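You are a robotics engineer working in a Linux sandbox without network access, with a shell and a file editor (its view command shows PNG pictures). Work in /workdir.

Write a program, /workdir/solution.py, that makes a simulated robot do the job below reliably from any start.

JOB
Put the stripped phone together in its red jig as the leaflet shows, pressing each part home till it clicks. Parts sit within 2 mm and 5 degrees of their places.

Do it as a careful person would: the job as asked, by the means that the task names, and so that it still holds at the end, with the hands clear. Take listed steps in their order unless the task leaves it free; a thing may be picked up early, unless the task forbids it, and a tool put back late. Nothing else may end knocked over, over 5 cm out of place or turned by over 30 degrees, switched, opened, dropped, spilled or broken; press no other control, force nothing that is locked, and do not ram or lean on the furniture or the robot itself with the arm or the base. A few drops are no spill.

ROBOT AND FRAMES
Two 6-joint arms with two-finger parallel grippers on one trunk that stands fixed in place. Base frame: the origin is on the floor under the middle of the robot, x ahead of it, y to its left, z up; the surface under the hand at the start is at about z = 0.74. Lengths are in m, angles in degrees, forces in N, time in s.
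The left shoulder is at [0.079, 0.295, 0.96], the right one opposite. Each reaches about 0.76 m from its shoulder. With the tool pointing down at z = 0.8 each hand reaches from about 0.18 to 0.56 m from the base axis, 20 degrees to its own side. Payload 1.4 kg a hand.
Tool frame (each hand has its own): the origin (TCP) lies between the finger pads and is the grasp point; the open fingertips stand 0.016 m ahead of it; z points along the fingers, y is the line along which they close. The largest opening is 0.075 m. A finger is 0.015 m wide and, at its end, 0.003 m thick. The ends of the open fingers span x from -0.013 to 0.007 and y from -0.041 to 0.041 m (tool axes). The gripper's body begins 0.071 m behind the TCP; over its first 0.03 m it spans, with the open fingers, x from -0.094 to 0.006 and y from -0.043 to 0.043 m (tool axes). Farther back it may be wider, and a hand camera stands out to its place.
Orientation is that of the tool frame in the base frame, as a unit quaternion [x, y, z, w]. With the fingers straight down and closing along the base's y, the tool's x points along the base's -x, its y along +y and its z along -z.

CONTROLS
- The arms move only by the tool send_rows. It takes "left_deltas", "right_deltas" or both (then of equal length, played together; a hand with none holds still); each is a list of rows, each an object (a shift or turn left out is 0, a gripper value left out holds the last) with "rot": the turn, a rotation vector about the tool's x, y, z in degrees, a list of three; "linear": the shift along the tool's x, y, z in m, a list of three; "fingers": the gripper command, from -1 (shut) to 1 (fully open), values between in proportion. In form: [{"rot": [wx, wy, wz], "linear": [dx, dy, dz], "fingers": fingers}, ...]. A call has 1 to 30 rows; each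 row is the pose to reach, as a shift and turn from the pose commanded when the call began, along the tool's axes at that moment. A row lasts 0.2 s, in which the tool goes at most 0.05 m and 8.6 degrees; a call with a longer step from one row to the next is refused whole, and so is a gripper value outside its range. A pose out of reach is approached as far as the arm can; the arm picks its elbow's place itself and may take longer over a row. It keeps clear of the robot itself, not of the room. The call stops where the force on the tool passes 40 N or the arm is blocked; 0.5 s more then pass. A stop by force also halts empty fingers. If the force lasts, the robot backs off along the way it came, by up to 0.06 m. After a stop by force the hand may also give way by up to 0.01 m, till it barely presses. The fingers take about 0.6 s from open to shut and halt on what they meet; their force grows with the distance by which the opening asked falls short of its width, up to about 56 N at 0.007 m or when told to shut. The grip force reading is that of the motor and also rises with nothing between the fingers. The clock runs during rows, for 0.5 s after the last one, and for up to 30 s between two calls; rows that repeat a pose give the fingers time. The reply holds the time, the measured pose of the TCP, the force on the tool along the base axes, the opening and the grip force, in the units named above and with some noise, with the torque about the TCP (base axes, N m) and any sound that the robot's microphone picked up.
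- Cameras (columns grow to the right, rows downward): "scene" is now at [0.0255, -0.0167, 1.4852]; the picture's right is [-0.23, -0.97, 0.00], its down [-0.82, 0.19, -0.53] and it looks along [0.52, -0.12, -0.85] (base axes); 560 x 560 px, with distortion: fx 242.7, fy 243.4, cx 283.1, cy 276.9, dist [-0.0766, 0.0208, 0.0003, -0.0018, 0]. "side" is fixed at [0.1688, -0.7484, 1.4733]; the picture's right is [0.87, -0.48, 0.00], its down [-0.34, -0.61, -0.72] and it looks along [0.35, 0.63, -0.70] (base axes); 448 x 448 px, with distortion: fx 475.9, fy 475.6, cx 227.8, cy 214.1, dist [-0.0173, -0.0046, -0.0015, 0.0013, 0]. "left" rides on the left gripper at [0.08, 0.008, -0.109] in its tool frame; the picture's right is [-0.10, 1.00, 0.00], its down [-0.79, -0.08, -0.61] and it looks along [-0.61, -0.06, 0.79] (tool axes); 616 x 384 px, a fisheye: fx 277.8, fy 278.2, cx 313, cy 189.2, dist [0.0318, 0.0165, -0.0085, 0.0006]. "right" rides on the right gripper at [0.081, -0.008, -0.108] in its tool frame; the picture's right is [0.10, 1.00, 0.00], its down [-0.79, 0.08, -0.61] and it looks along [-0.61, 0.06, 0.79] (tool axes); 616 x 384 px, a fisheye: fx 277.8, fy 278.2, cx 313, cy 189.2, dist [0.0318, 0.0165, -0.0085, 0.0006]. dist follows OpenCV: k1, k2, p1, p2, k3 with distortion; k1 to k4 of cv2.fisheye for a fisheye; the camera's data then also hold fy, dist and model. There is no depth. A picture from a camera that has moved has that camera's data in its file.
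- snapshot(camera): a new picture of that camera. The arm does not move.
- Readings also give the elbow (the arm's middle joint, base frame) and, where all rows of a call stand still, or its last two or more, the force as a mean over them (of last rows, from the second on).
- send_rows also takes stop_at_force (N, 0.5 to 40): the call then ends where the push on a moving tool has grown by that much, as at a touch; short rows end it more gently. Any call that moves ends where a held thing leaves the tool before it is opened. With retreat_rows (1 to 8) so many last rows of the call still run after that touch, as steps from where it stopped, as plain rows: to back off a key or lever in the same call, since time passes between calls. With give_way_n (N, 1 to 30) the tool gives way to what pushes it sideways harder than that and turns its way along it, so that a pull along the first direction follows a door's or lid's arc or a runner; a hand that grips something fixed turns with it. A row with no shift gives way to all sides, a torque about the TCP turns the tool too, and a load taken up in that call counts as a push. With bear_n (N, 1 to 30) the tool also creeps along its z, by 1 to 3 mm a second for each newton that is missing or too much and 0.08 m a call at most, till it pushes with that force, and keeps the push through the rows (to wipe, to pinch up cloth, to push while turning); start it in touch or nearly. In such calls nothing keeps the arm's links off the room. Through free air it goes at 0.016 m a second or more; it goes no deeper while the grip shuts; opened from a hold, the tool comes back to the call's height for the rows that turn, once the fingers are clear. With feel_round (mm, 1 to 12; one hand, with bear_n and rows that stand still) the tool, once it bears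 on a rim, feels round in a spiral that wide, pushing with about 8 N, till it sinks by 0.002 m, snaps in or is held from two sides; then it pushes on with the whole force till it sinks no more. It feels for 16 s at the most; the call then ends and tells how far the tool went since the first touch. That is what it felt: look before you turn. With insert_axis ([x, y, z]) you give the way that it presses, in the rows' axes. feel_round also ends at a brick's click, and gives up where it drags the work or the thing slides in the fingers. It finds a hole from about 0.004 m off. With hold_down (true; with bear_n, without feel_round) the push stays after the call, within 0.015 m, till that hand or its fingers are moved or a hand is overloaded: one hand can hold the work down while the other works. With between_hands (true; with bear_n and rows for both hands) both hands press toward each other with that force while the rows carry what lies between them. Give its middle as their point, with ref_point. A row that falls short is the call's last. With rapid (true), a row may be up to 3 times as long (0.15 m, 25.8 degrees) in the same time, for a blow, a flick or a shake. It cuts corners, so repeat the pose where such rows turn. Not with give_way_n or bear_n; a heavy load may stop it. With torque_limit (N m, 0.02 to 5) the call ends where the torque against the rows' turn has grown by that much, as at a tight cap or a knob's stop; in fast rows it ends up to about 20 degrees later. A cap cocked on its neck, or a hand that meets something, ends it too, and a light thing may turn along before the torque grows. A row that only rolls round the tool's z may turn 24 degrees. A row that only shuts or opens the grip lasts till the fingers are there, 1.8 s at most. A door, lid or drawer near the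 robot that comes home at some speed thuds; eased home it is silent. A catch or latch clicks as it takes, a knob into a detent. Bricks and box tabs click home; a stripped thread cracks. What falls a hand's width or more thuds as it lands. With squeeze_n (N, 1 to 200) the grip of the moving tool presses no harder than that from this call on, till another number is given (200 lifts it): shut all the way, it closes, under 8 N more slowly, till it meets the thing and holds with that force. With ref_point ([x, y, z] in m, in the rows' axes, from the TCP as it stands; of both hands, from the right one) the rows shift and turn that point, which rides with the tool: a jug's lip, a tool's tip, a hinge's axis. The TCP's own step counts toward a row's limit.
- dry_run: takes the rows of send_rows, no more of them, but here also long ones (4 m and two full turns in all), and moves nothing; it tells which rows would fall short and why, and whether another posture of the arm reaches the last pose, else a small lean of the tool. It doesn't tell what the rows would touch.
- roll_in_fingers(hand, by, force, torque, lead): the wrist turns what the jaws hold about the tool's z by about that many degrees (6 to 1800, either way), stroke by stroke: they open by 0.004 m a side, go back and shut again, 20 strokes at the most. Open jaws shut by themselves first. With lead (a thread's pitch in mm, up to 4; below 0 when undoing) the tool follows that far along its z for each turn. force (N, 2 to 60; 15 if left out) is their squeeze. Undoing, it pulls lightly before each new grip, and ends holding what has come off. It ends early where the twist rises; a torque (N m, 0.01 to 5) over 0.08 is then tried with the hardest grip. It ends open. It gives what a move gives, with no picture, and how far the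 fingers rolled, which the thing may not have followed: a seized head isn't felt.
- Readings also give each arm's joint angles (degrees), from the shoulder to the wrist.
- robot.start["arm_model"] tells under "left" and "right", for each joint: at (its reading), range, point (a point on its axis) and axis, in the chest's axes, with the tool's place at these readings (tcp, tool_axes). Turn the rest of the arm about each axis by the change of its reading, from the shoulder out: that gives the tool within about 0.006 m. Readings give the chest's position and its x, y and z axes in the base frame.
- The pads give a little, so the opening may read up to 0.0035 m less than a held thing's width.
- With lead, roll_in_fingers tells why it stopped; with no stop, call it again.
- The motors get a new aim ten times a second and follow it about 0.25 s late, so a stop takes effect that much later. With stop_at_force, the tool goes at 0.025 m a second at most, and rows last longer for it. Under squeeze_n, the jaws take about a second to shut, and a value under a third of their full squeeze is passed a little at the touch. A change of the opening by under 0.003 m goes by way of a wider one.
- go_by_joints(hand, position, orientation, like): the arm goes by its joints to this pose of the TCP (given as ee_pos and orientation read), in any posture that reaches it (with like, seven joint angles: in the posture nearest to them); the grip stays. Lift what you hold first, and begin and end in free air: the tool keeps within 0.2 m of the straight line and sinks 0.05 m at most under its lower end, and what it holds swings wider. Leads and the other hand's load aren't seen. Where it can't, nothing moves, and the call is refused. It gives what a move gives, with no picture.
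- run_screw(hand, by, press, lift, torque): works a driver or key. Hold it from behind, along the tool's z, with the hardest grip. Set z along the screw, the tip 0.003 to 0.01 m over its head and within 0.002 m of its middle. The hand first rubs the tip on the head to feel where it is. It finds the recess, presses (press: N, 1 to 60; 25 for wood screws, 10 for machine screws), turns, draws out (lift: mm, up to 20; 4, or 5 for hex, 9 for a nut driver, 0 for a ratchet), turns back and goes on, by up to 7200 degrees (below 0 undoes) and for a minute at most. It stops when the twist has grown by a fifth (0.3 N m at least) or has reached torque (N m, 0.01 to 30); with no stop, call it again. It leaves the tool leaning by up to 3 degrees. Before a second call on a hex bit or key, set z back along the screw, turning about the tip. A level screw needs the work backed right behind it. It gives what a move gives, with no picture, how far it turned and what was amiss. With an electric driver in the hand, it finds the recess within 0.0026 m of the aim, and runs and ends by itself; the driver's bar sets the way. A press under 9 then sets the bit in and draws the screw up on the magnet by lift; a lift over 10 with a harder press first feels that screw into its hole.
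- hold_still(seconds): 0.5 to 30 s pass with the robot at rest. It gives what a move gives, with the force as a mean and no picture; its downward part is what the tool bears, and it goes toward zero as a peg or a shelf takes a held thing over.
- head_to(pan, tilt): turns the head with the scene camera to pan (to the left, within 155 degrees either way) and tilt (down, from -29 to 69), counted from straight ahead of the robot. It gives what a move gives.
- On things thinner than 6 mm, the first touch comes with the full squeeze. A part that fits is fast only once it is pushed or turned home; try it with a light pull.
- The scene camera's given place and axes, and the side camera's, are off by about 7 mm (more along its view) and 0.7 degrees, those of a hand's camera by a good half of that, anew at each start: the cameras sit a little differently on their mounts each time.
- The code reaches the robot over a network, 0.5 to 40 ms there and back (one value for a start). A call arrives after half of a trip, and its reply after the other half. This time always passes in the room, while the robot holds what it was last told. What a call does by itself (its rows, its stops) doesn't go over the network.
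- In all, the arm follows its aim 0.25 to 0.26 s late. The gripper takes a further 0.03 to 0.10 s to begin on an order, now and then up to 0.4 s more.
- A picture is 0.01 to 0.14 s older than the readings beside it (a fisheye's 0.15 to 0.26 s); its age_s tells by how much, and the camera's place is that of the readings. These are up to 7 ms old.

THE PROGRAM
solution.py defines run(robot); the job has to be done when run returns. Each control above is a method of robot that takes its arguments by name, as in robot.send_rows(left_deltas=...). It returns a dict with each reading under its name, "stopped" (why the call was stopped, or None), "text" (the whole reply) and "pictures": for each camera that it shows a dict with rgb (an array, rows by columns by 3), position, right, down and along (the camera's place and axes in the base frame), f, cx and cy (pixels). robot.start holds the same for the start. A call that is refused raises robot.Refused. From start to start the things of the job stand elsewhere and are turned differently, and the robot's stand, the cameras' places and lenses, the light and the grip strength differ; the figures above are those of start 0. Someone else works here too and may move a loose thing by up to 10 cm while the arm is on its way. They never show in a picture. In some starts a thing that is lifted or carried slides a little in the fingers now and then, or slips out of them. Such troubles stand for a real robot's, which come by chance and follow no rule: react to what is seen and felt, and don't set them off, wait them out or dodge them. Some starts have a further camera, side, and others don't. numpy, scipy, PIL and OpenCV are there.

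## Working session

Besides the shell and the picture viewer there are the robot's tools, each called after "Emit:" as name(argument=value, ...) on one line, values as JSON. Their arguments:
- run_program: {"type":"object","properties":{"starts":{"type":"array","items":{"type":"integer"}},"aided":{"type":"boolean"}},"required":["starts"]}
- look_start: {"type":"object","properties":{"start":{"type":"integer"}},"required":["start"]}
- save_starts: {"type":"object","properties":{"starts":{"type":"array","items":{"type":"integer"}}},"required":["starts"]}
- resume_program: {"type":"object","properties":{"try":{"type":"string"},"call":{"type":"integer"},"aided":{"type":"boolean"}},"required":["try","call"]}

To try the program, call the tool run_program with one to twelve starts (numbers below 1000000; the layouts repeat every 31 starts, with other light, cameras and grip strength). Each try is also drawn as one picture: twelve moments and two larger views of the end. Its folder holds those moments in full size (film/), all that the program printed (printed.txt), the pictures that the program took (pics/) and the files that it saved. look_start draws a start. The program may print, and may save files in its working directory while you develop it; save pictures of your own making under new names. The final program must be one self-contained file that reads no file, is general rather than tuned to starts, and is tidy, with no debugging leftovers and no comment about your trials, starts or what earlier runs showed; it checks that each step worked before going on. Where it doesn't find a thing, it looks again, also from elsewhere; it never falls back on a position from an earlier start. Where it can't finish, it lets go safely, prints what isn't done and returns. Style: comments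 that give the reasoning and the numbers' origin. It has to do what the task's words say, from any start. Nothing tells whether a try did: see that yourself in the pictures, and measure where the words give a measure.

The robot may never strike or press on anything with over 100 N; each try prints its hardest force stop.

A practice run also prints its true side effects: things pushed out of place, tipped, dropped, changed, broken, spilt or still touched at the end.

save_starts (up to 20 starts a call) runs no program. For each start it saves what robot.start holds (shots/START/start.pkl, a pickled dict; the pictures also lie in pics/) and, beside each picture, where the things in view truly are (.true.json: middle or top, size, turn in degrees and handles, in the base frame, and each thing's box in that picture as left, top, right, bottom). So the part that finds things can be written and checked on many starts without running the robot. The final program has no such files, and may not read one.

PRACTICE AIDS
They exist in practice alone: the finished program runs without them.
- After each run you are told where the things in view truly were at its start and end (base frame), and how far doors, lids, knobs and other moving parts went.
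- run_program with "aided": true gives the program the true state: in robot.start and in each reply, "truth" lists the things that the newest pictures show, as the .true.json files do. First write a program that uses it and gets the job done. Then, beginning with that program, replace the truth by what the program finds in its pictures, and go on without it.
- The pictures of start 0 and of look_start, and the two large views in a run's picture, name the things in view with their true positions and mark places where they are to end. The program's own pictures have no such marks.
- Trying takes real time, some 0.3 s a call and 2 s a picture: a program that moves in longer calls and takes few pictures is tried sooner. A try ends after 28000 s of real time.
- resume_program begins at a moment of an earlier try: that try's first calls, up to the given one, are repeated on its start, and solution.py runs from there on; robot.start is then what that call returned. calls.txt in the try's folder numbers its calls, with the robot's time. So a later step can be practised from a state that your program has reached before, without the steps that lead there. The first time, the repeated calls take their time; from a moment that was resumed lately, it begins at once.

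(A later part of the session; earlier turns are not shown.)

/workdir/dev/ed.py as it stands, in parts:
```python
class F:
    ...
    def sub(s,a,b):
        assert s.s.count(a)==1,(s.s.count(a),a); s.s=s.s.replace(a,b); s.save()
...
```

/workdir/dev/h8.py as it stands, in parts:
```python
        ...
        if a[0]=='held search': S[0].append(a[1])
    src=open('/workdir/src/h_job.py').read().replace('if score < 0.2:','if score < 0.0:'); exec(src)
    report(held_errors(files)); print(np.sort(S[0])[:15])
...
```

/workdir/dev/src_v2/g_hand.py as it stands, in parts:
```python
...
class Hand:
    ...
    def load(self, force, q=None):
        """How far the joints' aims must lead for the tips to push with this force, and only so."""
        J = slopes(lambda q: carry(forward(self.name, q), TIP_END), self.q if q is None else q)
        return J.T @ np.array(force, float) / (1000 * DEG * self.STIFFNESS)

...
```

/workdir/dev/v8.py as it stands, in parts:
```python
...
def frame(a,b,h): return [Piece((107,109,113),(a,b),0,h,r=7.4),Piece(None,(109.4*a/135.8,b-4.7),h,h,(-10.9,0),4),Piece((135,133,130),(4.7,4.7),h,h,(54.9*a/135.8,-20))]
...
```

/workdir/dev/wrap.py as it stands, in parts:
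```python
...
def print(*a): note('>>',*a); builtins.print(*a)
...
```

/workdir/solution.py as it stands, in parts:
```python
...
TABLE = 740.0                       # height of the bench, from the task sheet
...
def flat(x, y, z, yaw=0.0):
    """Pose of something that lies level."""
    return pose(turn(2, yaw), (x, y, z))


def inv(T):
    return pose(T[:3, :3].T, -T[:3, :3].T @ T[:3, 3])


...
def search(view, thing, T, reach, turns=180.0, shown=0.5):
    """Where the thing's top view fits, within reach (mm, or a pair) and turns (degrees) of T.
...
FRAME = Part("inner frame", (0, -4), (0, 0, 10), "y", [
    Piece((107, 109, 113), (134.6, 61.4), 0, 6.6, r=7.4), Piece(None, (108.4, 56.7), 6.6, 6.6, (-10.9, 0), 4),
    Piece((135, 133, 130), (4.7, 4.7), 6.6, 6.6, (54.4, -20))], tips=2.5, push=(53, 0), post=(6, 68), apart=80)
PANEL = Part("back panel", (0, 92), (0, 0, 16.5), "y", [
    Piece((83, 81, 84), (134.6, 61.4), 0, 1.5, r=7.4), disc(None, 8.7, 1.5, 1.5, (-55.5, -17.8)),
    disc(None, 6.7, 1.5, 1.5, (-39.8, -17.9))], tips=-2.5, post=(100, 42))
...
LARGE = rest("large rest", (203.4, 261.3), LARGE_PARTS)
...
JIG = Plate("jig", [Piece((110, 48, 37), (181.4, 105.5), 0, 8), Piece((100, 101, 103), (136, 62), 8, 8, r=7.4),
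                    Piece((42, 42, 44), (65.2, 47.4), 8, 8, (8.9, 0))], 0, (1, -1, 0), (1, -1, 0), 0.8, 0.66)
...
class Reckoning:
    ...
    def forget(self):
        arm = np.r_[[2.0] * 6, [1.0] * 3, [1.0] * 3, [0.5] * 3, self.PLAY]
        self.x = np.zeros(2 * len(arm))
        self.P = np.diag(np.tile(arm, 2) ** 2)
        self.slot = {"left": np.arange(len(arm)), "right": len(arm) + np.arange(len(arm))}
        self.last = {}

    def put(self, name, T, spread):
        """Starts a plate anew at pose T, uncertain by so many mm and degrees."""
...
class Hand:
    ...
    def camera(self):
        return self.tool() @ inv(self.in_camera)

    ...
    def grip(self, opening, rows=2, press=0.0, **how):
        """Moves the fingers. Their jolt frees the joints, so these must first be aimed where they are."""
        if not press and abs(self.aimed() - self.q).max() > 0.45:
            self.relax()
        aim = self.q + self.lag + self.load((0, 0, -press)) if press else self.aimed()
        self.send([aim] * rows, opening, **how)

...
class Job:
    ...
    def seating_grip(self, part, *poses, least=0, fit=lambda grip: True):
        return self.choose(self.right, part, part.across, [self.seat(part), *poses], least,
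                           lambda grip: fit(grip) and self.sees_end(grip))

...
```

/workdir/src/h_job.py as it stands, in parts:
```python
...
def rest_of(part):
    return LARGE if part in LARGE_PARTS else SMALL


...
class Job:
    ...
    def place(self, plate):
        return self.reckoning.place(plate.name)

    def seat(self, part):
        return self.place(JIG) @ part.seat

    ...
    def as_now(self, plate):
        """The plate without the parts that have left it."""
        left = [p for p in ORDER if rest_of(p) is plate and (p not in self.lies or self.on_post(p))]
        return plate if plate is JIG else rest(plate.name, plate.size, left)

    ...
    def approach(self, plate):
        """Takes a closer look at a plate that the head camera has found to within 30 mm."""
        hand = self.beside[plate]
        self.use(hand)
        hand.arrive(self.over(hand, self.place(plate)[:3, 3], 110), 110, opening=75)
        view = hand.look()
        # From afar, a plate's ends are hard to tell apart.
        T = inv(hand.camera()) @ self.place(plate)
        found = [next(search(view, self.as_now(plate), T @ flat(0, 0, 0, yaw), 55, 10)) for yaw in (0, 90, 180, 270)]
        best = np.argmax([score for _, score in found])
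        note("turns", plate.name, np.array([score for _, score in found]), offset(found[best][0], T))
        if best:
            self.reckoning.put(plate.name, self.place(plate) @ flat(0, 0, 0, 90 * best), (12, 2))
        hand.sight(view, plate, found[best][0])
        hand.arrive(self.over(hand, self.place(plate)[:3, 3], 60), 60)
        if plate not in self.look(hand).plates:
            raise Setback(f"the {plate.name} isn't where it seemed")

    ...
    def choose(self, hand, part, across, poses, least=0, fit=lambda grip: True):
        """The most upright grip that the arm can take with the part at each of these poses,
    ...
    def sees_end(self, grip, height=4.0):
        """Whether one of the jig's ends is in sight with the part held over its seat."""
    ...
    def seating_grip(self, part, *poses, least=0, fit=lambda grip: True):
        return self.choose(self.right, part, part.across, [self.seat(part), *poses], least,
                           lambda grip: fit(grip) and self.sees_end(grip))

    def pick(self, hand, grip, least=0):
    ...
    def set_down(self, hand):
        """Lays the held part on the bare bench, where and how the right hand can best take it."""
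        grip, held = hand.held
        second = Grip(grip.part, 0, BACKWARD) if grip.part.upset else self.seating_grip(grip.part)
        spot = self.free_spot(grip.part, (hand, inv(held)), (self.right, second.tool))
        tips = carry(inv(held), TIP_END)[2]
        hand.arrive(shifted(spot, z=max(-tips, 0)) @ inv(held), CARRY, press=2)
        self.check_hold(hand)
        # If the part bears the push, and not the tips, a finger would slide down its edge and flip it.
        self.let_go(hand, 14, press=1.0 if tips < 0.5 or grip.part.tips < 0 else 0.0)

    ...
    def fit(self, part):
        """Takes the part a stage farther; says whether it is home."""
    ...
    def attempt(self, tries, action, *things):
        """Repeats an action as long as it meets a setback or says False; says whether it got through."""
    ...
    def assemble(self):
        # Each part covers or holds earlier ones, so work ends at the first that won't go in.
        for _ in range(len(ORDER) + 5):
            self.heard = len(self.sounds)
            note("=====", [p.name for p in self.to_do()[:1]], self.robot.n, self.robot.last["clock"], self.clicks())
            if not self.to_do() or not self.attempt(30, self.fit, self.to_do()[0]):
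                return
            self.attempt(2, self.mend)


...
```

```bash
cd /workdir; cat src/g_hand.py; cat dev/final.py; cat dev/ed.py
```

```text
# ---------------------------------------------------------------- moving a hand

def upright(heading, lean=0.0):
    """Tool axes: fingers down, camera behind the heading, tips leaning forward."""
    return turn(2, heading) @ turn(1, -lean) @ DOWN


def tip_at(R, point):
    """The tool's pose with these axes and the end of its fingers at the point."""
    return pose(R, point - R @ TIP_END)


class Hand:
    # Friction holds each joint until its aim is this far off (degrees, measured by slow steps).
    STICK = np.array([0.3, 1.3, 1.2, 0.9, 0.7, 0.7])
    # Every arrival ends with the joints turning slowly this way, as they do when the hand sinks.
    # Friction and play are then the same each time, and the joints trail their aims by about LAG.
    WAY = np.array([1.0, 1.0, 1.0, -1.0, 1.0, 1.0])
    RUN_UP = np.array([0.5, 0.2, 0.9, 1.0, 1.1, 1.0])
    # N m for each degree between aim and reading, measured by pressing on the jig.
    STIFFNESS = np.array([80, 80, 80, 10, 10, 10]) * DEG
    LAG = np.array([0.28, 0.77, 0.2, -0.15, 0.46, 0.38])

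    def __init__(self, robot, name, reckoning, sounds):
        self.robot, self.name, self.reckoning, self.sounds = robot, name, reckoning, sounds
        self.held, self.stopped, self.grey = None, False, np.full(3, 140.0)
        self.take(robot.start)
        self.aim, self.lag, self.arrivals = self.read, self.LAG, 0
        view = View(robot.start["pictures"][name])
        self.in_camera, self.calibrated = inv(view.told) @ self.read, False
        self.calibrate(view)

    def calibrate(self, view):
        found = find_fingertips(view, self.in_camera, self.opening)
        if found is not None:
            self.in_camera, self.calibrated = found, True

    def listen(self, reply):
        """A part that goes home snaps; one that comes out again pops."""
        self.sounds += re.findall("snap|pop", reply.get("heard") or "")

    def take(self, reply):
        self.listen(reply)
        self.reply = reply
        self.read = pose(Rotation.from_quat(reply[self.name + "_orientation"]).as_matrix(),
                         1000 * np.array(reply[self.name + "_ee_pos"]))
        self.q = inverse(self.name, self.read)
        self.opening = 1000 * reply[self.name + "_grip_width"]
        self.force = np.array(reply[self.name + "_force"])

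    def tip(self):
        return carry(self.tool(), TIP_END)

    def tool(self):
        return self.reckoning.tool(self.name, self.q)

    def camera(self):
        return self.tool() @ inv(self.in_camera)

    def joints(self, T):
        return self.reckoning.joints(self.name, T)

    def reset(self, T):
        """Goes to a pose by the joints, after which the commanded pose is known exactly."""
        self.take(self.robot.go_by_joints(
            hand=self.name, position=list(T[:3, 3] / 1000),
            orientation=list(Rotation.from_matrix(T[:3, :3]).as_quat())))
        self.aim, self.stopped = T, bool(self.reply["stopped"])
        if self.stopped:
            self.aim = self.read
            raise Setback(f"the {self.name} arm stopped on its way")

    def start_afresh(self):
        """Rises clear of the work from wherever a stop has left the hand."""
        self.send(self.rise(max(TABLE + 55 - self.tip()[2], 10)))
        self.reset(self.aim)

    def send(self, path, opening=None, wait=0, **how):
        """Plays one row for each set of joint angles; the fingers wait for so many rows."""
        aims = [self.aim]
        for q in path:
            start, x = aims[-1], unstep(inv(aims[-1]) @ forward(self.name, q))
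            n = int(max(norm(x[:3]) / 48, norm(x[3:]) / 8.3)) + 1
            aims += [start @ step(x * (k + 1) / n) for k in range(n)]
        for first in range(1, len(aims), 30):
            rows = []
            for aim in aims[first:first + 30]:
                x = unstep(inv(self.aim) @ aim)
                rows.append({"linear": list(x[:3] / 1000), "rot": list(x[3:])})
                if opening is not None and first - 1 + len(rows) > wait:
                    rows[-1]["fingers"] = float(np.clip(opening / 37.5 - 1, -1, 1))
            self.take(self.robot.send_rows(**{self.name + "_deltas": rows}, **how))
            self.aim = aim
            if self.reply["stopped"] or "out of reach" in self.reply["text"]:
                self.aim, self.stopped = self.read, True
                raise Setback(f"the {self.name} arm stopped: {self.reply['stopped'] or 'out of reach'}")

    def aimed(self):
        return inverse(self.name, self.aim)

    def relax(self):
        """Aims the joints where they are."""
        self.send([self.q] * 2)

    def grip(self, opening, rows=2, press=0.0, **how):
        """Moves the fingers. Their jolt frees the joints, so these must first be aimed where they are."""
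        if not press and abs(self.aimed() - self.q).max() > 0.45:
            self.relax()
        aim = self.q + self.lag + self.load((0, 0, -press)) if press else self.aimed()
        self.send([aim] * rows, opening, **how)

    def rise(self, by):
        """Rows that lift the hand straight up. They are long and lead each joint by its friction, so
        that all joints start at once; else the tips would first sweep sideways."""
        n = int(by / 21) + 1
        ups = [self.joints(shifted(self.tool(), z=by * (k + 1) / n)) for k in range(n)]
        return [up + self.STICK * np.clip((ups[-1] - self.q) / 0.3, -1, 1) for up in ups + ups[-1:]]

    def swing(self, start, end):
        """Rows from one set of joint angles to another, eased, and never below the lower end."""
        def tip(q):
            return carry(self.reckoning.tool(self.name, q), TIP_END)
        twist = norm(unstep(inv(forward(self.name, start)) @ forward(self.name, end))[3:])
        far = max(norm(tip(end) - tip(start)) / 25, norm(end - start) / 5, twist / 4.8)
        n = int(np.ceil(max(far, 1.3 * np.sqrt(far))))
        path = []
        for t in 0.5 - 0.5 * np.cos(np.arange(1, n + 1) * np.pi / n):
            q = start + t * (end - start)
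            for _ in range(2):
                low = tip(start)[2] + t * (tip(end)[2] - tip(start)[2]) - tip(q)[2]
                q[1] += low / (tip(q + np.eye(6)[1])[2] - tip(q)[2])
            path.append(q)
        # Drawing the arm in, the shoulder trails by up to 2 degrees, which lets the hand hang 18 mm low.
        drawing = np.clip(np.diff([q[1] for q in [start] + path]) / 0.5, -1, 0)
        return list(path + drawing[:, None] * (0, 2, 0, 0, 0, 0))

    def arrive(self, T, over=0.0, press=0.0, opening=None):
        """Comes down on the true pose T, always in the same way.

        On the way there the tips keep so high over the bench; at the end they press so hard.
        """
        def lacking(T):
            return TABLE + over - carry(T, TIP_END)[2]
        q = self.joints(T)
        high = self.joints(shifted(T, z=6)) + self.lag - self.WAY * self.RUN_UP
        back = high - 2 * self.WAY * self.STICK
        path = self.rise(lacking(self.tool())) if lacking(self.tool()) > 5 else [self.q]
        if lacking(T) > 25:
            path += self.swing(path[-1], self.joints(shifted(T, z=lacking(T))))
        path = path + self.swing(path[-1], back) if over or abs(back - path[-1]).max() > 6 else [back]
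        path += [back] + list(np.linspace(high - 0.6 * self.WAY * self.STICK, q + self.lag, 6))
        # Trailing takes the aim up to 20 mm under the bench; more would be a blow.
        if min(carry(self.reckoning.tool(self.name, row), TIP_END)[2] for row in path) < TABLE - 25:
            raise Setback(f"the {self.name} hand's way leads into the bench")
        if press:
            path += [q + self.lag + self.load((0, 0, -k * press), q) for k in (0.3, 0.65, 1)]
        # The last aim may lie 10 mm under the hand, which the fingers' jolt would let it sink to.
        self.send(path + path[-1:], opening, wait=2)
        if not press and not self.touches():
            self.arrivals += 1
            self.lag = self.lag + np.clip(q - self.q, -1, 1) / min(self.arrivals + 1, 6)

    def squeezes(self):
        """The grip force reads 14 N or more with a part between the fingers, and under 2 N without."""
        return self.reply[self.name + "_grasp_force"] > 6

    def touches(self):
        """After an arrival in free air, friction shows as an upward force of less than 2 N."""
        return self.force[2] > 2.3

    def load(self, force, q=None):
        """How far the joints' aims must lead for the tips to push with this force, and only so."""
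        J = slopes(lambda q: carry(forward(self.name, q), TIP_END), self.q if q is None else q)
        return J.T @ np.array(force, float) / (1000 * DEG * self.STIFFNESS)

    def look(self):
        """A picture without the gripper in it."""
        reply = self.robot.snapshot(camera=self.name)
        self.listen(reply)
        self.picture = reply["pictures"][self.name]
        view = View(self.picture)
        view.grey = self.grey
        if not self.calibrated and self.opening > 60:
            self.calibrate(view)
        hide_gripper(view, self.in_camera, self.opening)
        self.reckoning.move_on(self.name, self.q)
        return view

    def sight(self, view, plate, start=None):
        """Fits a plate in the picture and learns from it; says whether that worked."""
        T, H = self.reckoning.expect(self.name, plate.name)
        T, prior = self.in_camera @ T, H @ self.reckoning.P @ H.T
        fit = fit_plate(view, plate, T, prior, start)
        if fit is None:
            tries = [fit_plate(view, plate, T, prior, T @ flat(x, y, 0))
                     for x in (-16, 0, 16) for y in (-16, 0, 16) if x or y]
            fit = max(filter(None, tries), key=lambda f: f[2], default=None)
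        if fit is not None:
            self.reckoning.learn(self.name, plate.name, inv(self.in_camera) @ fit[0], fit[1])
            grey = bench_grey(view, plate, fit[0])
            view.grey = self.grey = self.grey if grey is None else grey
        return fit is not None


# ---------------------------------------------------------------- grips

class Grip:
    """A way to hold a level part: heading in its frame, lean, and a shift along the heading."""

    def __init__(self, part, heading, lean, along=0.0):
        self.part, self.heading, self.lean, self.along = part, heading, lean, along
        self.width = part.size[1 if heading % 180 == 0 else 0]
        R = upright(0, lean)
        # Leaning, the tips touch a thin part only near their lower corner.
        middle = R @ (TIP_END + (np.clip(lean / 4, -4, 4), 0, 0))
        lowest = min((R @ (x, 0, TIP_END[2]))[2] for x in TIP[0][1:3])
        self.tool = flat(0, 0, 0, heading) @ pose(R, (along - middle[0], 0, -lowest))

    def at(self, T, height=0.0):
        """The tool's pose with the tips' lowest corner so high over the underside of the part at T."""
        return shifted(T @ self.tool, z=height)

    def __repr__(self):
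        return f"Grip({self.heading}, {self.lean}, {self.along})"


def grips(part, across):
    """All grips that close across the given axes of a part."""
    for heading in [h for axis in across for h in {"y": (0, 180), "x": (90, -90)}[axis]]:
        spare = part.size[0 if heading % 180 == 0 else 1] / 2 - 12
        for along in [a for a in (0, -10, 10, -20, 20, -30, 30) if a == 0 or abs(a) <= spare]:
            for lean in range(-24, 37, 4):
                yield Grip(part, heading, lean, along)


import glob,re
s=''.join(open(f).read() for f in sorted(glob.glob('/workdir/src/*.py')))
s=re.sub(r'(?m)^ *note\(.*\)\n','',s)
s=re.sub(r'\n    def __repr__\(self\):\n.*\n','',s)
s=s.rstrip()+'\n'
open('/workdir/solution.py','w').write(s); compile(s,'s','exec')
print(len(s.split('\n')),'lines; long:',[(i+1,len(l)) for i,l in enumerate(s.split('\n')) if len(l)>120], 'left:',re.findall(r'\bnote\b|\btr\(|robot\.n\b|robot\.last|truth',s))
class F:
    def __init__(s,name): s.f='/workdir/src/'+name; s.s=open(s.f).read()
    def sub(s,a,b):
        assert s.s.count(a)==1,(s.s.count(a),a); s.s=s.s.replace(a,b); s.save()
    def between(s,a,b,new):
        assert s.s.count(a)==1,(s.s.count(a),a); i=s.s.index(a); j=s.s.index(b,i) if b else len(s.s); s.s=s.s[:i]+new+s.s[j:]; s.save()
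    def save(s): open(s.f,'w').write(s.s)
```

```bash
cd /workdir; export OMP_NUM_THREADS=1 OPENBLAS_NUM_THREADS=1
cat > /tmp/e.py <<'EOF'
exec(open('/workdir/dev/ed.py').read())
f=F('h_job.py')
f.sub('''        # From afar, a plate's ends are hard to tell apart.
        T = inv(hand.camera()) @ self.place(plate)
        found = [next(search(view, self.as_now(plate), T @ flat(0, 0, 0, yaw), 55, 10)) for yaw in (0, 90, 180, 270)]
''','''        # From afar, a plate's ends are hard to tell apart; from close by, only the parts on it tell them.
        turns = (0,) if any(rest_of(p) is plate for p in self.fitted) else (0, 90, 180, 270)
        T = inv(hand.camera()) @ self.place(plate)
        found = [next(search(view, self.as_now(plate), T @ flat(0, 0, 0, yaw), 55, 10)) for yaw in turns]
''')
f.sub('''        return self.choose(self.right, part, part.across, [self.seat(part), *poses], least,
                           lambda grip: fit(grip) and self.sees_end(grip))
''','''        # Leaning far forward, the camera misjudges the jig by 3 mm lengthwise, which is too much for the frame.
        return self.choose(self.right, part, part.across, [self.seat(part), *poses], least,
                           lambda grip: (part is not FRAME or grip.lean < 20) and fit(grip) and self.sees_end(grip))
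''')
f.sub('self.attempt(30, self.fit','self.attempt(24, self.fit')
EOF
python3 /tmp/e.py; python3 dev/final.py; cp solution.py dev/final_v3.py; rm -rf dev/src_v3; cp -r src dev/src_v3; python3 -m pyflakes solution.py 2>&1 | head; ls runs | tail -5; grep -h "^stage frame\|stage .*frame" runs/*/*/printed.txt 2>/dev/null | grep -o "Grip.*" | sort | uniq -c
```

```text
1903 lines; long: [] left: []
python3.13: No module named pyflakes
039_start146
039_start149
039_start152
040_start141
041_start141
```

```bash
cd /workdir; grep -H "stage.*frame" runs/*/printed.txt 2>/dev/null | sed 's/printed.txt.*Grip/ Grip/' | sort | uniq -c | awk '{$1="";print}' | tail -50
```

```text
 runs/019_start0/ Grip(180, -12, 20)
 runs/019_start11/ Grip(180, 0, 0)
 runs/019_start7/ Grip(180, -4, 10)
 runs/021_start11/ Grip(180, 0, 0)
 runs/021_start9/ Grip(0, 0, 0)
```

```bash
cd /workdir; ls shots | tr '\n' ' '; ls shots/14 shots/14/pics; python3 -c "
import json
d=json.load(open('shots/14/pics/000_scene.true.json'))
print(type(d)); 
for t in (d if isinstance(d,list) else d['things']): print(t)
" | cut -c1-260 | head -30; ls dev; sed -n 1,165p src/d_things.py
```

```text
0 1 10 11 12 13 14 15 16 17 18 19 2 20 21 22 23 24 25 26 27 28 29 3 30 4 5 6 7 8 9 shots/14:
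pics
start.pkl

shots/14/pics:
000_left.json
000_left.png
000_left.true.json
000_right.json
000_right.png
000_right.true.json
000_scene.json
000_scene.png
000_scene.true.json
000_side.json
000_side.png
000_side.true.json
<class 'dict'>
{'name': 'main camera', 'centre': [0.446, 0.053, 0.755], 'size': [0.012, 0.012, 0.005], 'yaw': -74.0, 'tilt': 0, 'foot_top_z': [0.753, 0.758]}
{'name': 'green main board', 'centre': [0.481, 0.127, 0.755], 'size': [0.036, 0.034, 0.003], 'yaw': -74.0, 'tilt': 0, 'foot_top_z': [0.753, 0.756], 'box': [169, 328, 186, 344]}
{'name': 'copper shield', 'centre': [0.576, 0.025, 0.754], 'size': [0.018, 0.02, 0.002], 'yaw': -74.0, 'tilt': 0, 'foot_top_z': [0.753, 0.755], 'box': [204, 295, 213, 303]}
{'name': 'vibration motor', 'centre': [0.429, 0.113, 0.755], 'size': [0.01, 0.01, 0.003], 'yaw': -74.0, 'tilt': 0, 'foot_top_z': [0.753, 0.756]}
{'name': 'blue charging board', 'centre': [0.514, 0.008, 0.754], 'size': [0.018, 0.019, 0.003], 'yaw': -74.0, 'tilt': 0, 'foot_top_z': [0.753, 0.756], 'box': [214, 311, 222, 319]}
{'name': 'black loudspeaker', 'centre': [0.543, 0.144, 0.755], 'size': [0.018, 0.017, 0.004], 'yaw': -74.0, 'tilt': 0, 'foot_top_z': [0.753, 0.757], 'box': [165, 315, 173, 323]}
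{'name': 'white phone battery', 'centre': [0.519, -0.308, 0.755], 'size': [0.066, 0.048, 0.004], 'yaw': -116.0, 'tilt': 0, 'foot_top_z': [0.753, 0.757], 'box': [308, 278, 331, 293]}
{'name': 'orange flex strip', 'centre': [0.471, -0.403, 0.754], 'size': [0.083, 0.009, 0.002], 'yaw': -116.0, 'tilt': 0, 'foot_top_z': [0.753, 0.755], 'box': [341, 286, 369, 293]}
{'name': 'black board cover', 'centre': [0.557, 0.084, 0.756], 'size': [0.037, 0.055, 0.006], 'yaw': -74.0, 'tilt': 0, 'foot_top_z': [0.753, 0.759], 'box': [179, 299, 198, 319]}
{'name': 'silver inner frame', 'centre': [0.574, -0.394, 0.756], 'size': [0.136, 0.062, 0.007], 'yaw': -116.0, 'tilt': 0, 'foot_top_z': [0.753, 0.759], 'box': [316, 266, 338, 273]}
{'name': 'grey back panel', 'centre': [0.66, -0.437, 0.754], 'size': [0.136, 0.062, 0.002], 'yaw': -116.0, 'tilt': 0, 'foot_top_z': [0.753, 0.755]}
{'name': 'twin lens bezel', 'centre': [0.498, 0.068, 0.754], 'size': [0.03, 0.015, 0.002], 'yaw': -74.0, 'tilt': 0, 'foot_top_z': [0.753, 0.755], 'box': [193, 321, 203, 329]}
{'name': 'bare chassis', 'centre': [0.578, -0.14, 0.75], 'size': [0.136, 0.062, 0.004], 'yaw': -90.0, 'tilt': 0, 'foot_top_z': [0.748, 0.752]}
{'name': 'small parts rest', 'centre': [0.505, 0.07, 0.746], 'size': [0.184, 0.19, 0.013], 'yaw': -74.0, 'tilt': 0, 'foot_top_z': [0.74, 0.753], 'box': [156, 287, 242, 370]}
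{'name': 'large parts rest', 'centre': [0.578, -0.396, 0.746], 'size': [0.204, 0.262, 0.013], 'yaw': -116.0, 'tilt': 0, 'foot_top_z': [0.74, 0.753], 'box': [304, 264, 370, 305]}
D.py
L.py
b1.py
b2.py
base0.py
base1.py
bias.py
body.py
chas.py
crop.py
dropres.py
drops.py
ds.py
dump3.py
dump4.py
dump5.py
e1.py
e10.py
e11.py
e12.py
e13.py
e14.py
e15.py
e16.py
e2.py
e3.py
e4.py
e5.py
e6.py
e7.py
e8.py
e9.py
ed.py
endtruth.py
f1.py
f2.py
fin.py
fin2.py
final.py
final_v1.py
final_v2.py
final_v3.py
g1.py
g2.py
h1.py
h3.py
h4.py
h5.py
h6.py
h7.py
h8.py
j1.py
j2.py
jump.py
jump2.py
k2.py
kin.py
kinfit.py
lag.py
lay.py
load.py
mk.sh
mont.py
n.sh
o1.py
outl.py
p1.py
p2.py
p3.py
p4.py
p5.py
p6.py
p7.py
p8.py
p9.py
plan.py
plan2.py
presses.py
r1.py
reach.py
rp.py
s1.py
scores.py
sec.sh
show.py
slip2.py
slips.py
src_v1
src_v2
src_v3
state.py
states
t1.py
t2.py
t3.py
tips.py
u1.py
u10.py
u11.py
u12.py
u13.py
u14.py
u15.py
u16.py
u17.py
u2.py
u3.py
u4.py
u5.py
u6.py
u7.py
u8.py
u9.py
ups.py
ups.sh
v1.py
v10.py
v11.py
v12.py
v13.py
v2.py
v3.py
v4.py
v5.py
v6.py
v7.py
v8.py
v9.py
vis.py
w1.py
w2.py
w3.py
w4.py
w5.py
wrap.py
# ---------------------------------------------------------------- the things

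# The build of this phone and its rests, measured in close pictures from the hands to about 0.3 mm.
# Paints are red, green and blue in per cent of the bench's grey; None is a colour that can't be told.

class Piece:
    """A rounded block of a thing, from height low to high; a mere marking if these are equal."""

    def __init__(self, paint, size, low, high, at=(0, 0), r=0.0):
        self.paint, self.size, self.low, self.high, self.r = paint, size, low, high, r
        self.outline = outline(*size, r, *at)


def disc(paint, across, low, high, at=(0, 0)):
    return Piece(paint, (across, across), low, high, at, across / 2)


class Thing:
    """Pieces from the bottom up, round an origin under the middle of the first.

    Its symmetry is the least turn after which it looks the same.
    """
    attitude, upset, on_edge = np.eye(4), False, False

    def __init__(self, name, pieces, symmetry=360, glossy=False):
        self.name, self.pieces, self.symmetry, self.glossy = name, pieces, symmetry, glossy
        self.size, self.top = np.array(pieces[0].size, float), pieces[0].high
        self.height = max(piece.high for piece in pieces)
        self.radius = norm(pieces[0].outline, axis=1).max()
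        self.faces, self.paints = [], []
        for piece in pieces:
            if piece.low < piece.high:
                self.faces.append(at_height(piece.outline, piece.low, piece.high))
                self.paints.append(None)
            self.faces.append(at_height(piece.outline, piece.high))
            self.paints.append(piece.paint)

    def __eq__(self, other):
        """A thing stays the same however it lies."""
        return self.name == other.name

    def __hash__(self):
        return hash(self.name)


class Part(Thing):
    """A part of the phone.

    slot: its place on its rest; seat: its place in the jig, with the height over the bench;
    across: the axes along which the fingers have room to open at the seat; back: markings underneath;
    tips: the fingertips' height over its underside when it is taken from its post;
    push: where it is pressed; post, apart: the size of what it lies on, and the distance if there are two.
    """

    def __init__(self, name, slot, seat, across, pieces, back=(), tips=-2.2, push=(0, 0), post=None, apart=0,
                 **looks):
        super().__init__(name, pieces, **looks)
        base = pieces[0]
        self.back = [Piece(base.paint, base.size, base.high, base.low, r=base.r), *back]
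        self.slot, self.seat, self.across = flat(*slot, POSTS), flat(*seat), across
        self.tips, self.push = tips, flat(*push, 0)
        self.post = Thing("post", [Piece(BLUE, 0.72 * self.size if post is None else post, REST - POSTS, 0)])
        self.posts = [self.slot @ flat(x, 0, 0) for x in {-apart / 2, apart / 2}]
        self.right_way_up, self.on_back = self, Upset(self, 180, 0)
        # A short fall upsets nothing larger than the cover; only small parts stay on an edge, and on no short one.
        spins = (0, 90) if self.symmetry > 90 and self.size[0] < 1.5 * self.size[1] else (0,)
        self.upsets = [self.on_back] if self.radius < 35 else []
        self.upsets += [Upset(self, 90, spin) for spin in spins if self.radius < 30]


class Upset(Thing):
    """A part that has fallen on its back (tipped by 180 degrees about x) or on one of its edges (by 90)."""

    def __init__(self, part, tipped, spin):
        vars(self).update(vars(part))
        turned = pose(turn(0, tipped) @ turn(2, spin))
        corners = carry(turned, at_height(part.pieces[0].outline, 0, part.height))
        self.right_way_up, self.upset, self.on_edge = part, True, tipped == 90
        self.attitude = shifted(turned, *-corners.mean(0)[:2], -corners[:, 2].min())
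        self.size, self.top = np.ptp(corners, axis=0)[:2], np.ptp(corners[:, 2])
        self.height, self.faces = self.top, [carry(self.attitude, face) for face in part.faces]
        self.symmetry = 360 if self.on_edge else min(part.symmetry, 180)


class Plate(Thing):
    """The jig or a rest, whose rim serves as a landmark.

    foot: the height at which its colour ends on a side that faces the camera; tint, edge: the mixes
    of red, green and blue that tell it from the bench and that show its rim most sharply;
    fall, lighter: by how much its tint exceeds the bench's, and how many times lighter it is.
    """

    def __init__(self, name, pieces, foot, tint, edge, fall, lighter):
        super().__init__(name, pieces)
        self.foot, self.fall, self.lighter = foot, fall, lighter
        self.tint, self.edge = np.array(tint, float), np.array(edge, float)


# Heights of a rest's top, its posts and the chassis' walls, and of a part over its seat before it clicks.
REST, POSTS, CHASSIS, PROUD = 4.3, 13.0, 12.0, 2.0
SILVER, GREY, BLACK, DARK, BLUE = (122, 121, 123), (102, 100, 101), (32, 31, 32), (46, 45, 46), (114, 126, 133)
MACRO = Part("macro camera", (62, -62), (-39.9, -17.8, 10), "xy", [
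    Piece((115, 90, 38), (8.6, 8.6), 0, 2.8), disc((20, 20, 22), 6.2, 2.8, 3.7),
    disc((24, 34, 75), 3.0, 3.7, 3.7)], symmetry=90)
CAMERA = Part("main camera", (0, -62), (-55.9, -17.8, 10), "y", [
    Piece(SILVER, (11.5, 11.5), 0, 3.4), disc((40, 40, 42), 9.4, 3.4, 4.6), disc((26, 40, 85), 3.8, 4.6, 4.6)],
    symmetry=90)
BOARD = Part("main board", (-62, -8), (-44.8, 7.9, 10), "x", [
    Piece((48, 80, 54), (35.8, 33.8), 0, 1.6), Piece((42, 42, 40), (18.6, 20.7), 2.4, 2.4, (-5.7, 3.8)),
    Piece(SILVER, (8.5, 11.6), 2.3, 2.3, (11.5, 9)), Piece(DARK, (4, 9.2), 2.3, 2.3, (14.4, -11.1))],
    back=[Piece(GREY, (33, 31), 0, 0)])
SHIELD = Part("copper shield", (62, 56), (-50.6, 11.7, 11.8), "xy", [
    Piece((118, 75, 45), (18, 20), 0, 2.2)], symmetry=180)
SPEAKER = Part("loudspeaker", (-62, 56), (53.9, 16.6, 10), "x", [
    Piece(DARK, (17.6, 16.8), 0, 4), Piece(SILVER, (13, 10), 4, 4), Piece(DARK, (9.6, 6.6), 4, 4)], symmetry=180)
CHARGER = Part("charging board", (62, -8), (53.7, -3.6, 10), "x", [
    Piece((42, 68, 112), (18, 18.8), 0, 1.6), Piece(DARK, (3.8, 8.9), 2.5, 2.5, (-5.3, 0.4)),
    Piece(SILVER, (6, 7.8), 1.6, 2.9, (5.6, 0))], back=[Piece(GREY, (15.6, 16.4), 0, 0)])
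MOTOR = Part("vibration motor", (-62, -62), (53.8, -20.3, 10), "x", [
    disc((128, 120, 122), 9.9, 0, 2.7), disc((130, 45, 40), 7.3, 2.7, 2.7)], symmetry=0)
BATTERY = Part("battery", (-52, -92), (8.9, 0, 10), "y", [
    Piece((136, 130, 128), (64.4, 46.6), 0, 4.5, r=1.4), Piece((132, 99, 43), (5.1, 45.4), 4.5, 4.5, (-29.1, 0))],
    tips=1.0, post=(50, 32))
FLEX = Part("flex strip", (54, -92), (9, -3.2, 12.5), "y", [
    Piece((112, 62, 30), (82, 8.1), 2.4, 2.4), Piece((85, 55, 30), (4, 9), 2.4, 2.4, (-38.8, 0)),
    Piece((85, 55, 30), (4, 9), 2.4, 2.4, (38.8, 0))], tips=-0.3, post=(6, 13), apart=78,
    symmetry=180, glossy=True)
COVER = Part("board cover", (0, 54), (-44.8, 0, 10), "y", [
    Piece(BLACK, (37, 54.8), 0, 6, r=2.6), Piece(SILVER, (4.6, 4.6), 6, 6, (-10.9, 20.9)),
    Piece((40, 39, 40), (16.1, 12), 6, 6, (3.1, 7.9)), disc(None, 9.3, 6, 6, (-11.1, -17.9)),
    disc(None, 7, 6, 6, (4.8, -17.7))], tips=2.5, post=(6, 60), apart=19)
FRAME = Part("inner frame", (0, -4), (0, 0, 10), "y", [
    Piece((107, 109, 113), (134.6, 61.4), 0, 6.6, r=7.4), Piece(None, (108.4, 56.7), 6.6, 6.6, (-10.9, 0), 4),
    Piece((135, 133, 130), (4.7, 4.7), 6.6, 6.6, (54.4, -20))], tips=2.5, push=(53, 0), post=(6, 68), apart=80)
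PANEL = Part("back panel", (0, 92), (0, 0, 16.5), "y", [
    Piece((83, 81, 84), (134.6, 61.4), 0, 1.5, r=7.4), disc(None, 8.7, 1.5, 1.5, (-55.5, -17.8)),
    disc(None, 6.7, 1.5, 1.5, (-39.8, -17.9))], tips=-2.5, post=(100, 42))
BEZEL = Part("lens bezel", (0, -8), (-48, -17.8, 17.5), "xy", [
    Piece((122, 124, 128), (30, 14.9), 0, 1.2, r=6.1), disc((17, 17, 21), 7.5, 1.5, 1.5, (-8, 0)),
    disc((17, 17, 21), 7.5, 1.5, 1.5, (8, 0))], symmetry=180)
# The leaflet's order.
ORDER = [MACRO, CAMERA, BOARD, SHIELD, SPEAKER, CHARGER, MOTOR, BATTERY, FLEX, COVER, FRAME, PANEL, BEZEL]
LARGE_PARTS = [BATTERY, FLEX, FRAME, PANEL]


def rest(name, size, parts):
    """A rest with those of the parts on it that show from afar."""
    pieces = [Piece(BLUE, size, 0, REST)]
    pieces += [Piece(p.pieces[0].paint, p.size, REST, REST, p.slot[:2, 3]) for p in parts
               if p.radius > 10 and p is not FRAME]
    return Plate(name, pieces, REST, (-1, 0, 1), (-0.5, 0, 1), 0.147, 1.4)


SMALL = rest("small rest", (183.3, 189.3), [p for p in ORDER if p not in LARGE_PARTS])
LARGE = rest("large rest", (203.4, 261.3), LARGE_PARTS)
# Once it is free, the post of one of these parts serves as a handle on its rest.
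HANDLE = {SMALL: BOARD, LARGE: BATTERY}
JIG = Plate("jig", [Piece((110, 48, 37), (181.4, 105.5), 0, 8), Piece((100, 101, 103), (136, 62), 8, 8, r=7.4),
                    Piece((42, 42, 44), (65.2, 47.4), 8, 8, (8.9, 0))], 0, (1, -1, 0), (1, -1, 0), 0.8, 0.66)
PHONE = Plate("phone", [Piece(GREY, (136, 62), 8, CHASSIS, r=7.4)], 9, (-1, 1, 0), (-1, 1, 0), 0.8, 1.4)
# What else there is to see on the jig: its screws, and the bare chassis with the battery's pocket.
ON_JIG = Thing("chassis", [*(disc(None, 7, 8, 8, at) for at in outline(168, 91)),
                           *PHONE.pieces, Piece(DARK, (65.2, 47.4), 10, 10, (8.9, 0))])
```

```bash
cd /workdir; export OMP_NUM_THREADS=1 OPENBLAS_NUM_THREADS=1
cat > /tmp/chk.py <<'EOF'
import sys,pickle,json,glob,numpy as np
sys.path.insert(0,'/workdir')
from solution import *
class R: pass
for s in range(31):
    r=R(); r.start=pickle.load(open(f'/workdir/shots/{s}/start.pkl','rb'))
    tr={}
    for f in glob.glob(f'/workdir/shots/{s}/pics/*.true.json'):
        for t in json.load(open(f))['things']: tr[t['name']]=t
    job=Job(r); job.right.picture=r.start['pictures']['right']
    c=tr['bare chassis']
    out=[]
    for dy in (90,-90):
        job.reckoning.forget()
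        job.reckoning.put(JIG.name, flat(1000*c['centre'][0],1000*c['centre'][1],TABLE,c['yaw']+dy-90),(1,1))
        g=job.seating_grip(FRAME)
        out.append(g and (g.heading,g.lean,g.along))
    print(s,c['centre'],c['yaw'],out)
EOF
timeout 300 python3 /tmp/chk.py
```

```text
0 [0.478, -0.14, 0.75] -90.0 [(180, 0, 0), (0, 0, 0)]
1 [0.478, -0.09, 0.75] -90.0 [(180, -4, 0), (0, -4, 0)]Traceback (most recent call last):
  File "/tmp/chk.py", line 11, in <module>
    c=tr['bare chassis']
      ~~^^^^^^^^^^^^^^^^
KeyError: 'bare chassis'
```

```bash
cd /workdir; export OMP_NUM_THREADS=1 OPENBLAS_NUM_THREADS=1
cat > /tmp/chk.py <<'EOF'
import sys,pickle,json,glob,numpy as np
sys.path.insert(0,'/workdir')
from solution import *
class R: pass
for s in range(31):
    r=R(); r.start=pickle.load(open(f'/workdir/shots/{s}/start.pkl','rb'))
    tr={}
    for f in glob.glob(f'/workdir/shots/{s}/pics/*.true.json'):
        for t in json.load(open(f))['things']: tr[t['name']]=t
    job=Job(r); job.right.picture=r.start['pictures']['right']
    c=tr.get('bare chassis')
    if not c: continue
    out=[]
    for dx in (0,12):
        job.reckoning.forget()
        job.reckoning.put(JIG.name, flat(1000*c['centre'][0]+dx,1000*c['centre'][1],TABLE,c['yaw']),(1,1))
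        g=job.seating_grip(FRAME)
        out.append(g and (g.heading,g.lean,g.along))
    print(s,c['centre'],c['yaw'],out)
EOF
timeout 300 python3 /tmp/chk.py
```

```text
0 [0.478, -0.14, 0.75] -90.0 [(180, 0, 0), (180, 0, 0)]
1 [0.478, -0.09, 0.75] -90.0 [(180, -4, 0), (180, 0, -10)]
3 [0.478, -0.09, 0.75] -90.0 [(180, -4, 0), (180, 0, -10)]
4 [0.478, -0.14, 0.75] -90.0 [(180, 0, 0), (180, 0, 0)]
6 [0.478, -0.09, 0.75] -90.0 [(180, 0, 0), (180, 0, 0)]
7 [0.528, -0.14, 0.75] -90.0 [(180, 0, 0), (180, 4, -10)]
8 [0.478, -0.14, 0.75] -90.0 [(180, 0, 0), (180, 0, 0)]
9 [0.478, -0.24, 0.75] -90.0 [(0, 0, 0), (0, 0, 0)]
10 [0.478, -0.14, 0.75] -90.0 [(180, -4, 0), (180, -4, 0)]
11 [0.478, -0.14, 0.75] -90.0 [(180, 0, 0), (180, 0, 0)]
12 [0.478, -0.14, 0.75] -90.0 [(180, 0, 0), (180, 0, 0)]
14 [0.578, -0.14, 0.75] -90.0 [(0, -24, -10), (0, -24, -10)]
15 [0.478, -0.19, 0.75] -90.0 [(0, -4, 0), (0, -4, 0)]
16 [0.478, -0.04, 0.75] -90.0 [(180, 0, -10), (180, 4, -10)]
17 [0.578, -0.14, 0.75] -90.0 [(0, -24, 0), (0, -24, 0)]
19 [0.478, -0.14, 0.75] -90.0 [(180, -4, 0), (180, -4, 0)]
20 [0.528, -0.14, 0.75] -90.0 [(180, 0, 0), (180, 4, -10)]
22 [0.478, -0.14, 0.75] -90.0 [(180, 0, 0), (180, 0, 0)]
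23 [0.478, -0.14, 0.75] -90.0 [(180, 0, 0), (180, 0, 0)]
24 [0.478, -0.19, 0.75] -90.0 [(0, -4, 0), (0, -4, 0)]
26 [0.528, -0.09, 0.75] -90.0 [(180, 12, -10), (180, 16, -10)]
27 [0.478, -0.19, 0.75] -90.0 [(180, 0, 0), (180, 0, 0)]
28 [0.478, -0.14, 0.75] -90.0 [(180, 0, 0), (180, 0, 0)]
29 [0.478, -0.14, 0.75] -90.0 [(180, -4, 0), (180, -4, 0)]
30 [0.478, -0.14, 0.75] -90.0 [(180, -4, 0), (180, -4, 0)]
```

```bash
cd /workdir; export OMP_NUM_THREADS=1 OPENBLAS_NUM_THREADS=1
cat > /tmp/e.py <<'EOF'
exec(open('/workdir/dev/ed.py').read())
f=F('h_job.py')
f.sub('''        return self.choose(self.right, part, part.across, [self.seat(part), *poses], least,
                           lambda grip: (part is not FRAME or grip.lean < 20) and fit(grip) and self.sees_end(grip))
''','''        needed = part is FRAME and poses and self.seating_grip(part)
        most = max(needed.lean, 16) if needed else np.inf
        return self.choose(self.right, part, part.across, [self.seat(part), *poses], least,
                           lambda grip: grip.lean <= most and fit(grip) and self.sees_end(grip))
''')
f.sub("if grip.part.upset else self.seating_grip(grip.part)\n","if grip.part.upset else self.seating_grip(grip.part) or grip\n")
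EOF
python3 /tmp/e.py; python3 dev/final.py; cp solution.py dev/final_v3.py; rm -rf dev/src_v3; cp -r src dev/src_v3
cat > /tmp/chk2.py <<'EOF'
import sys,pickle,json,glob,numpy as np
sys.path.insert(0,'/workdir')
from solution import *
class R: pass
for s in (0,14,26):
    r=R(); r.start=pickle.load(open(f'/workdir/shots/{s}/start.pkl','rb'))
    tr={}
    for f in glob.glob(f'/workdir/shots/{s}/pics/*.true.json'):
        for t in json.load(open(f))['things']: tr[t['name']]=t
    job=Job(r); job.right.picture=r.start['pictures']['right']
    c=tr.get('bare chassis'); l=tr['large parts rest']
    job.reckoning.put(JIG.name, flat(1000*c['centre'][0],1000*c['centre'][1],TABLE,c['yaw']),(1,1))
    job.reckoning.put(LARGE.name, flat(1000*l['centre'][0],1000*l['centre'][1],TABLE,l['yaw']),(1,1))
    for p in (FRAME,PANEL):
        g=job.seating_grip(p,job.place(LARGE)@p.slot); print(s,p.name,g and (g.heading,g.lean,g.along))
EOF
timeout 300 python3 /tmp/chk2.py
```

```text
1905 lines; long: [] left: []
Traceback (most recent call last):
  File "/tmp/chk2.py", line 11, in <module>
    c=tr.get('bare chassis'); l=tr['large parts rest']
                                ~~^^^^^^^^^^^^^^^^^^^^
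KeyError: 'large parts rest'
```

```bash
cd /workdir; export OMP_NUM_THREADS=1 OPENBLAS_NUM_THREADS=1
sed -i "s/for s in (0,14,26):/for s in range(31):/; s/l=tr\['large parts rest'\]/l=tr.get('large parts rest')\n    if not (c and l): continue/" /tmp/chk2.py; timeout 300 python3 /tmp/chk2.py
```

```text
4 inner frame (0, -24, 0)
4 back panel (180, -8, 20)
6 inner frame (180, 0, 0)
6 back panel None
9 inner frame (0, 0, 0)
9 back panel None
10 inner frame (0, -20, 0)
10 back panel (180, -12, 20)
14 inner frame (0, -24, -10)
14 back panel None
15 inner frame (0, 0, -20)
15 back panel (0, 24, -20)
16 inner frame (180, 0, 10)
16 back panel (180, -4, -10)
20 inner frame None
20 back panel None
22 inner frame (180, 0, 0)
22 back panel None
23 inner frame (0, -24, 0)
23 back panel (180, -8, 30)
26 inner frame (180, 12, -10)
26 back panel (180, 24, -10)
29 inner frame (180, -4, 0)
29 back panel (180, -4, 0)
```

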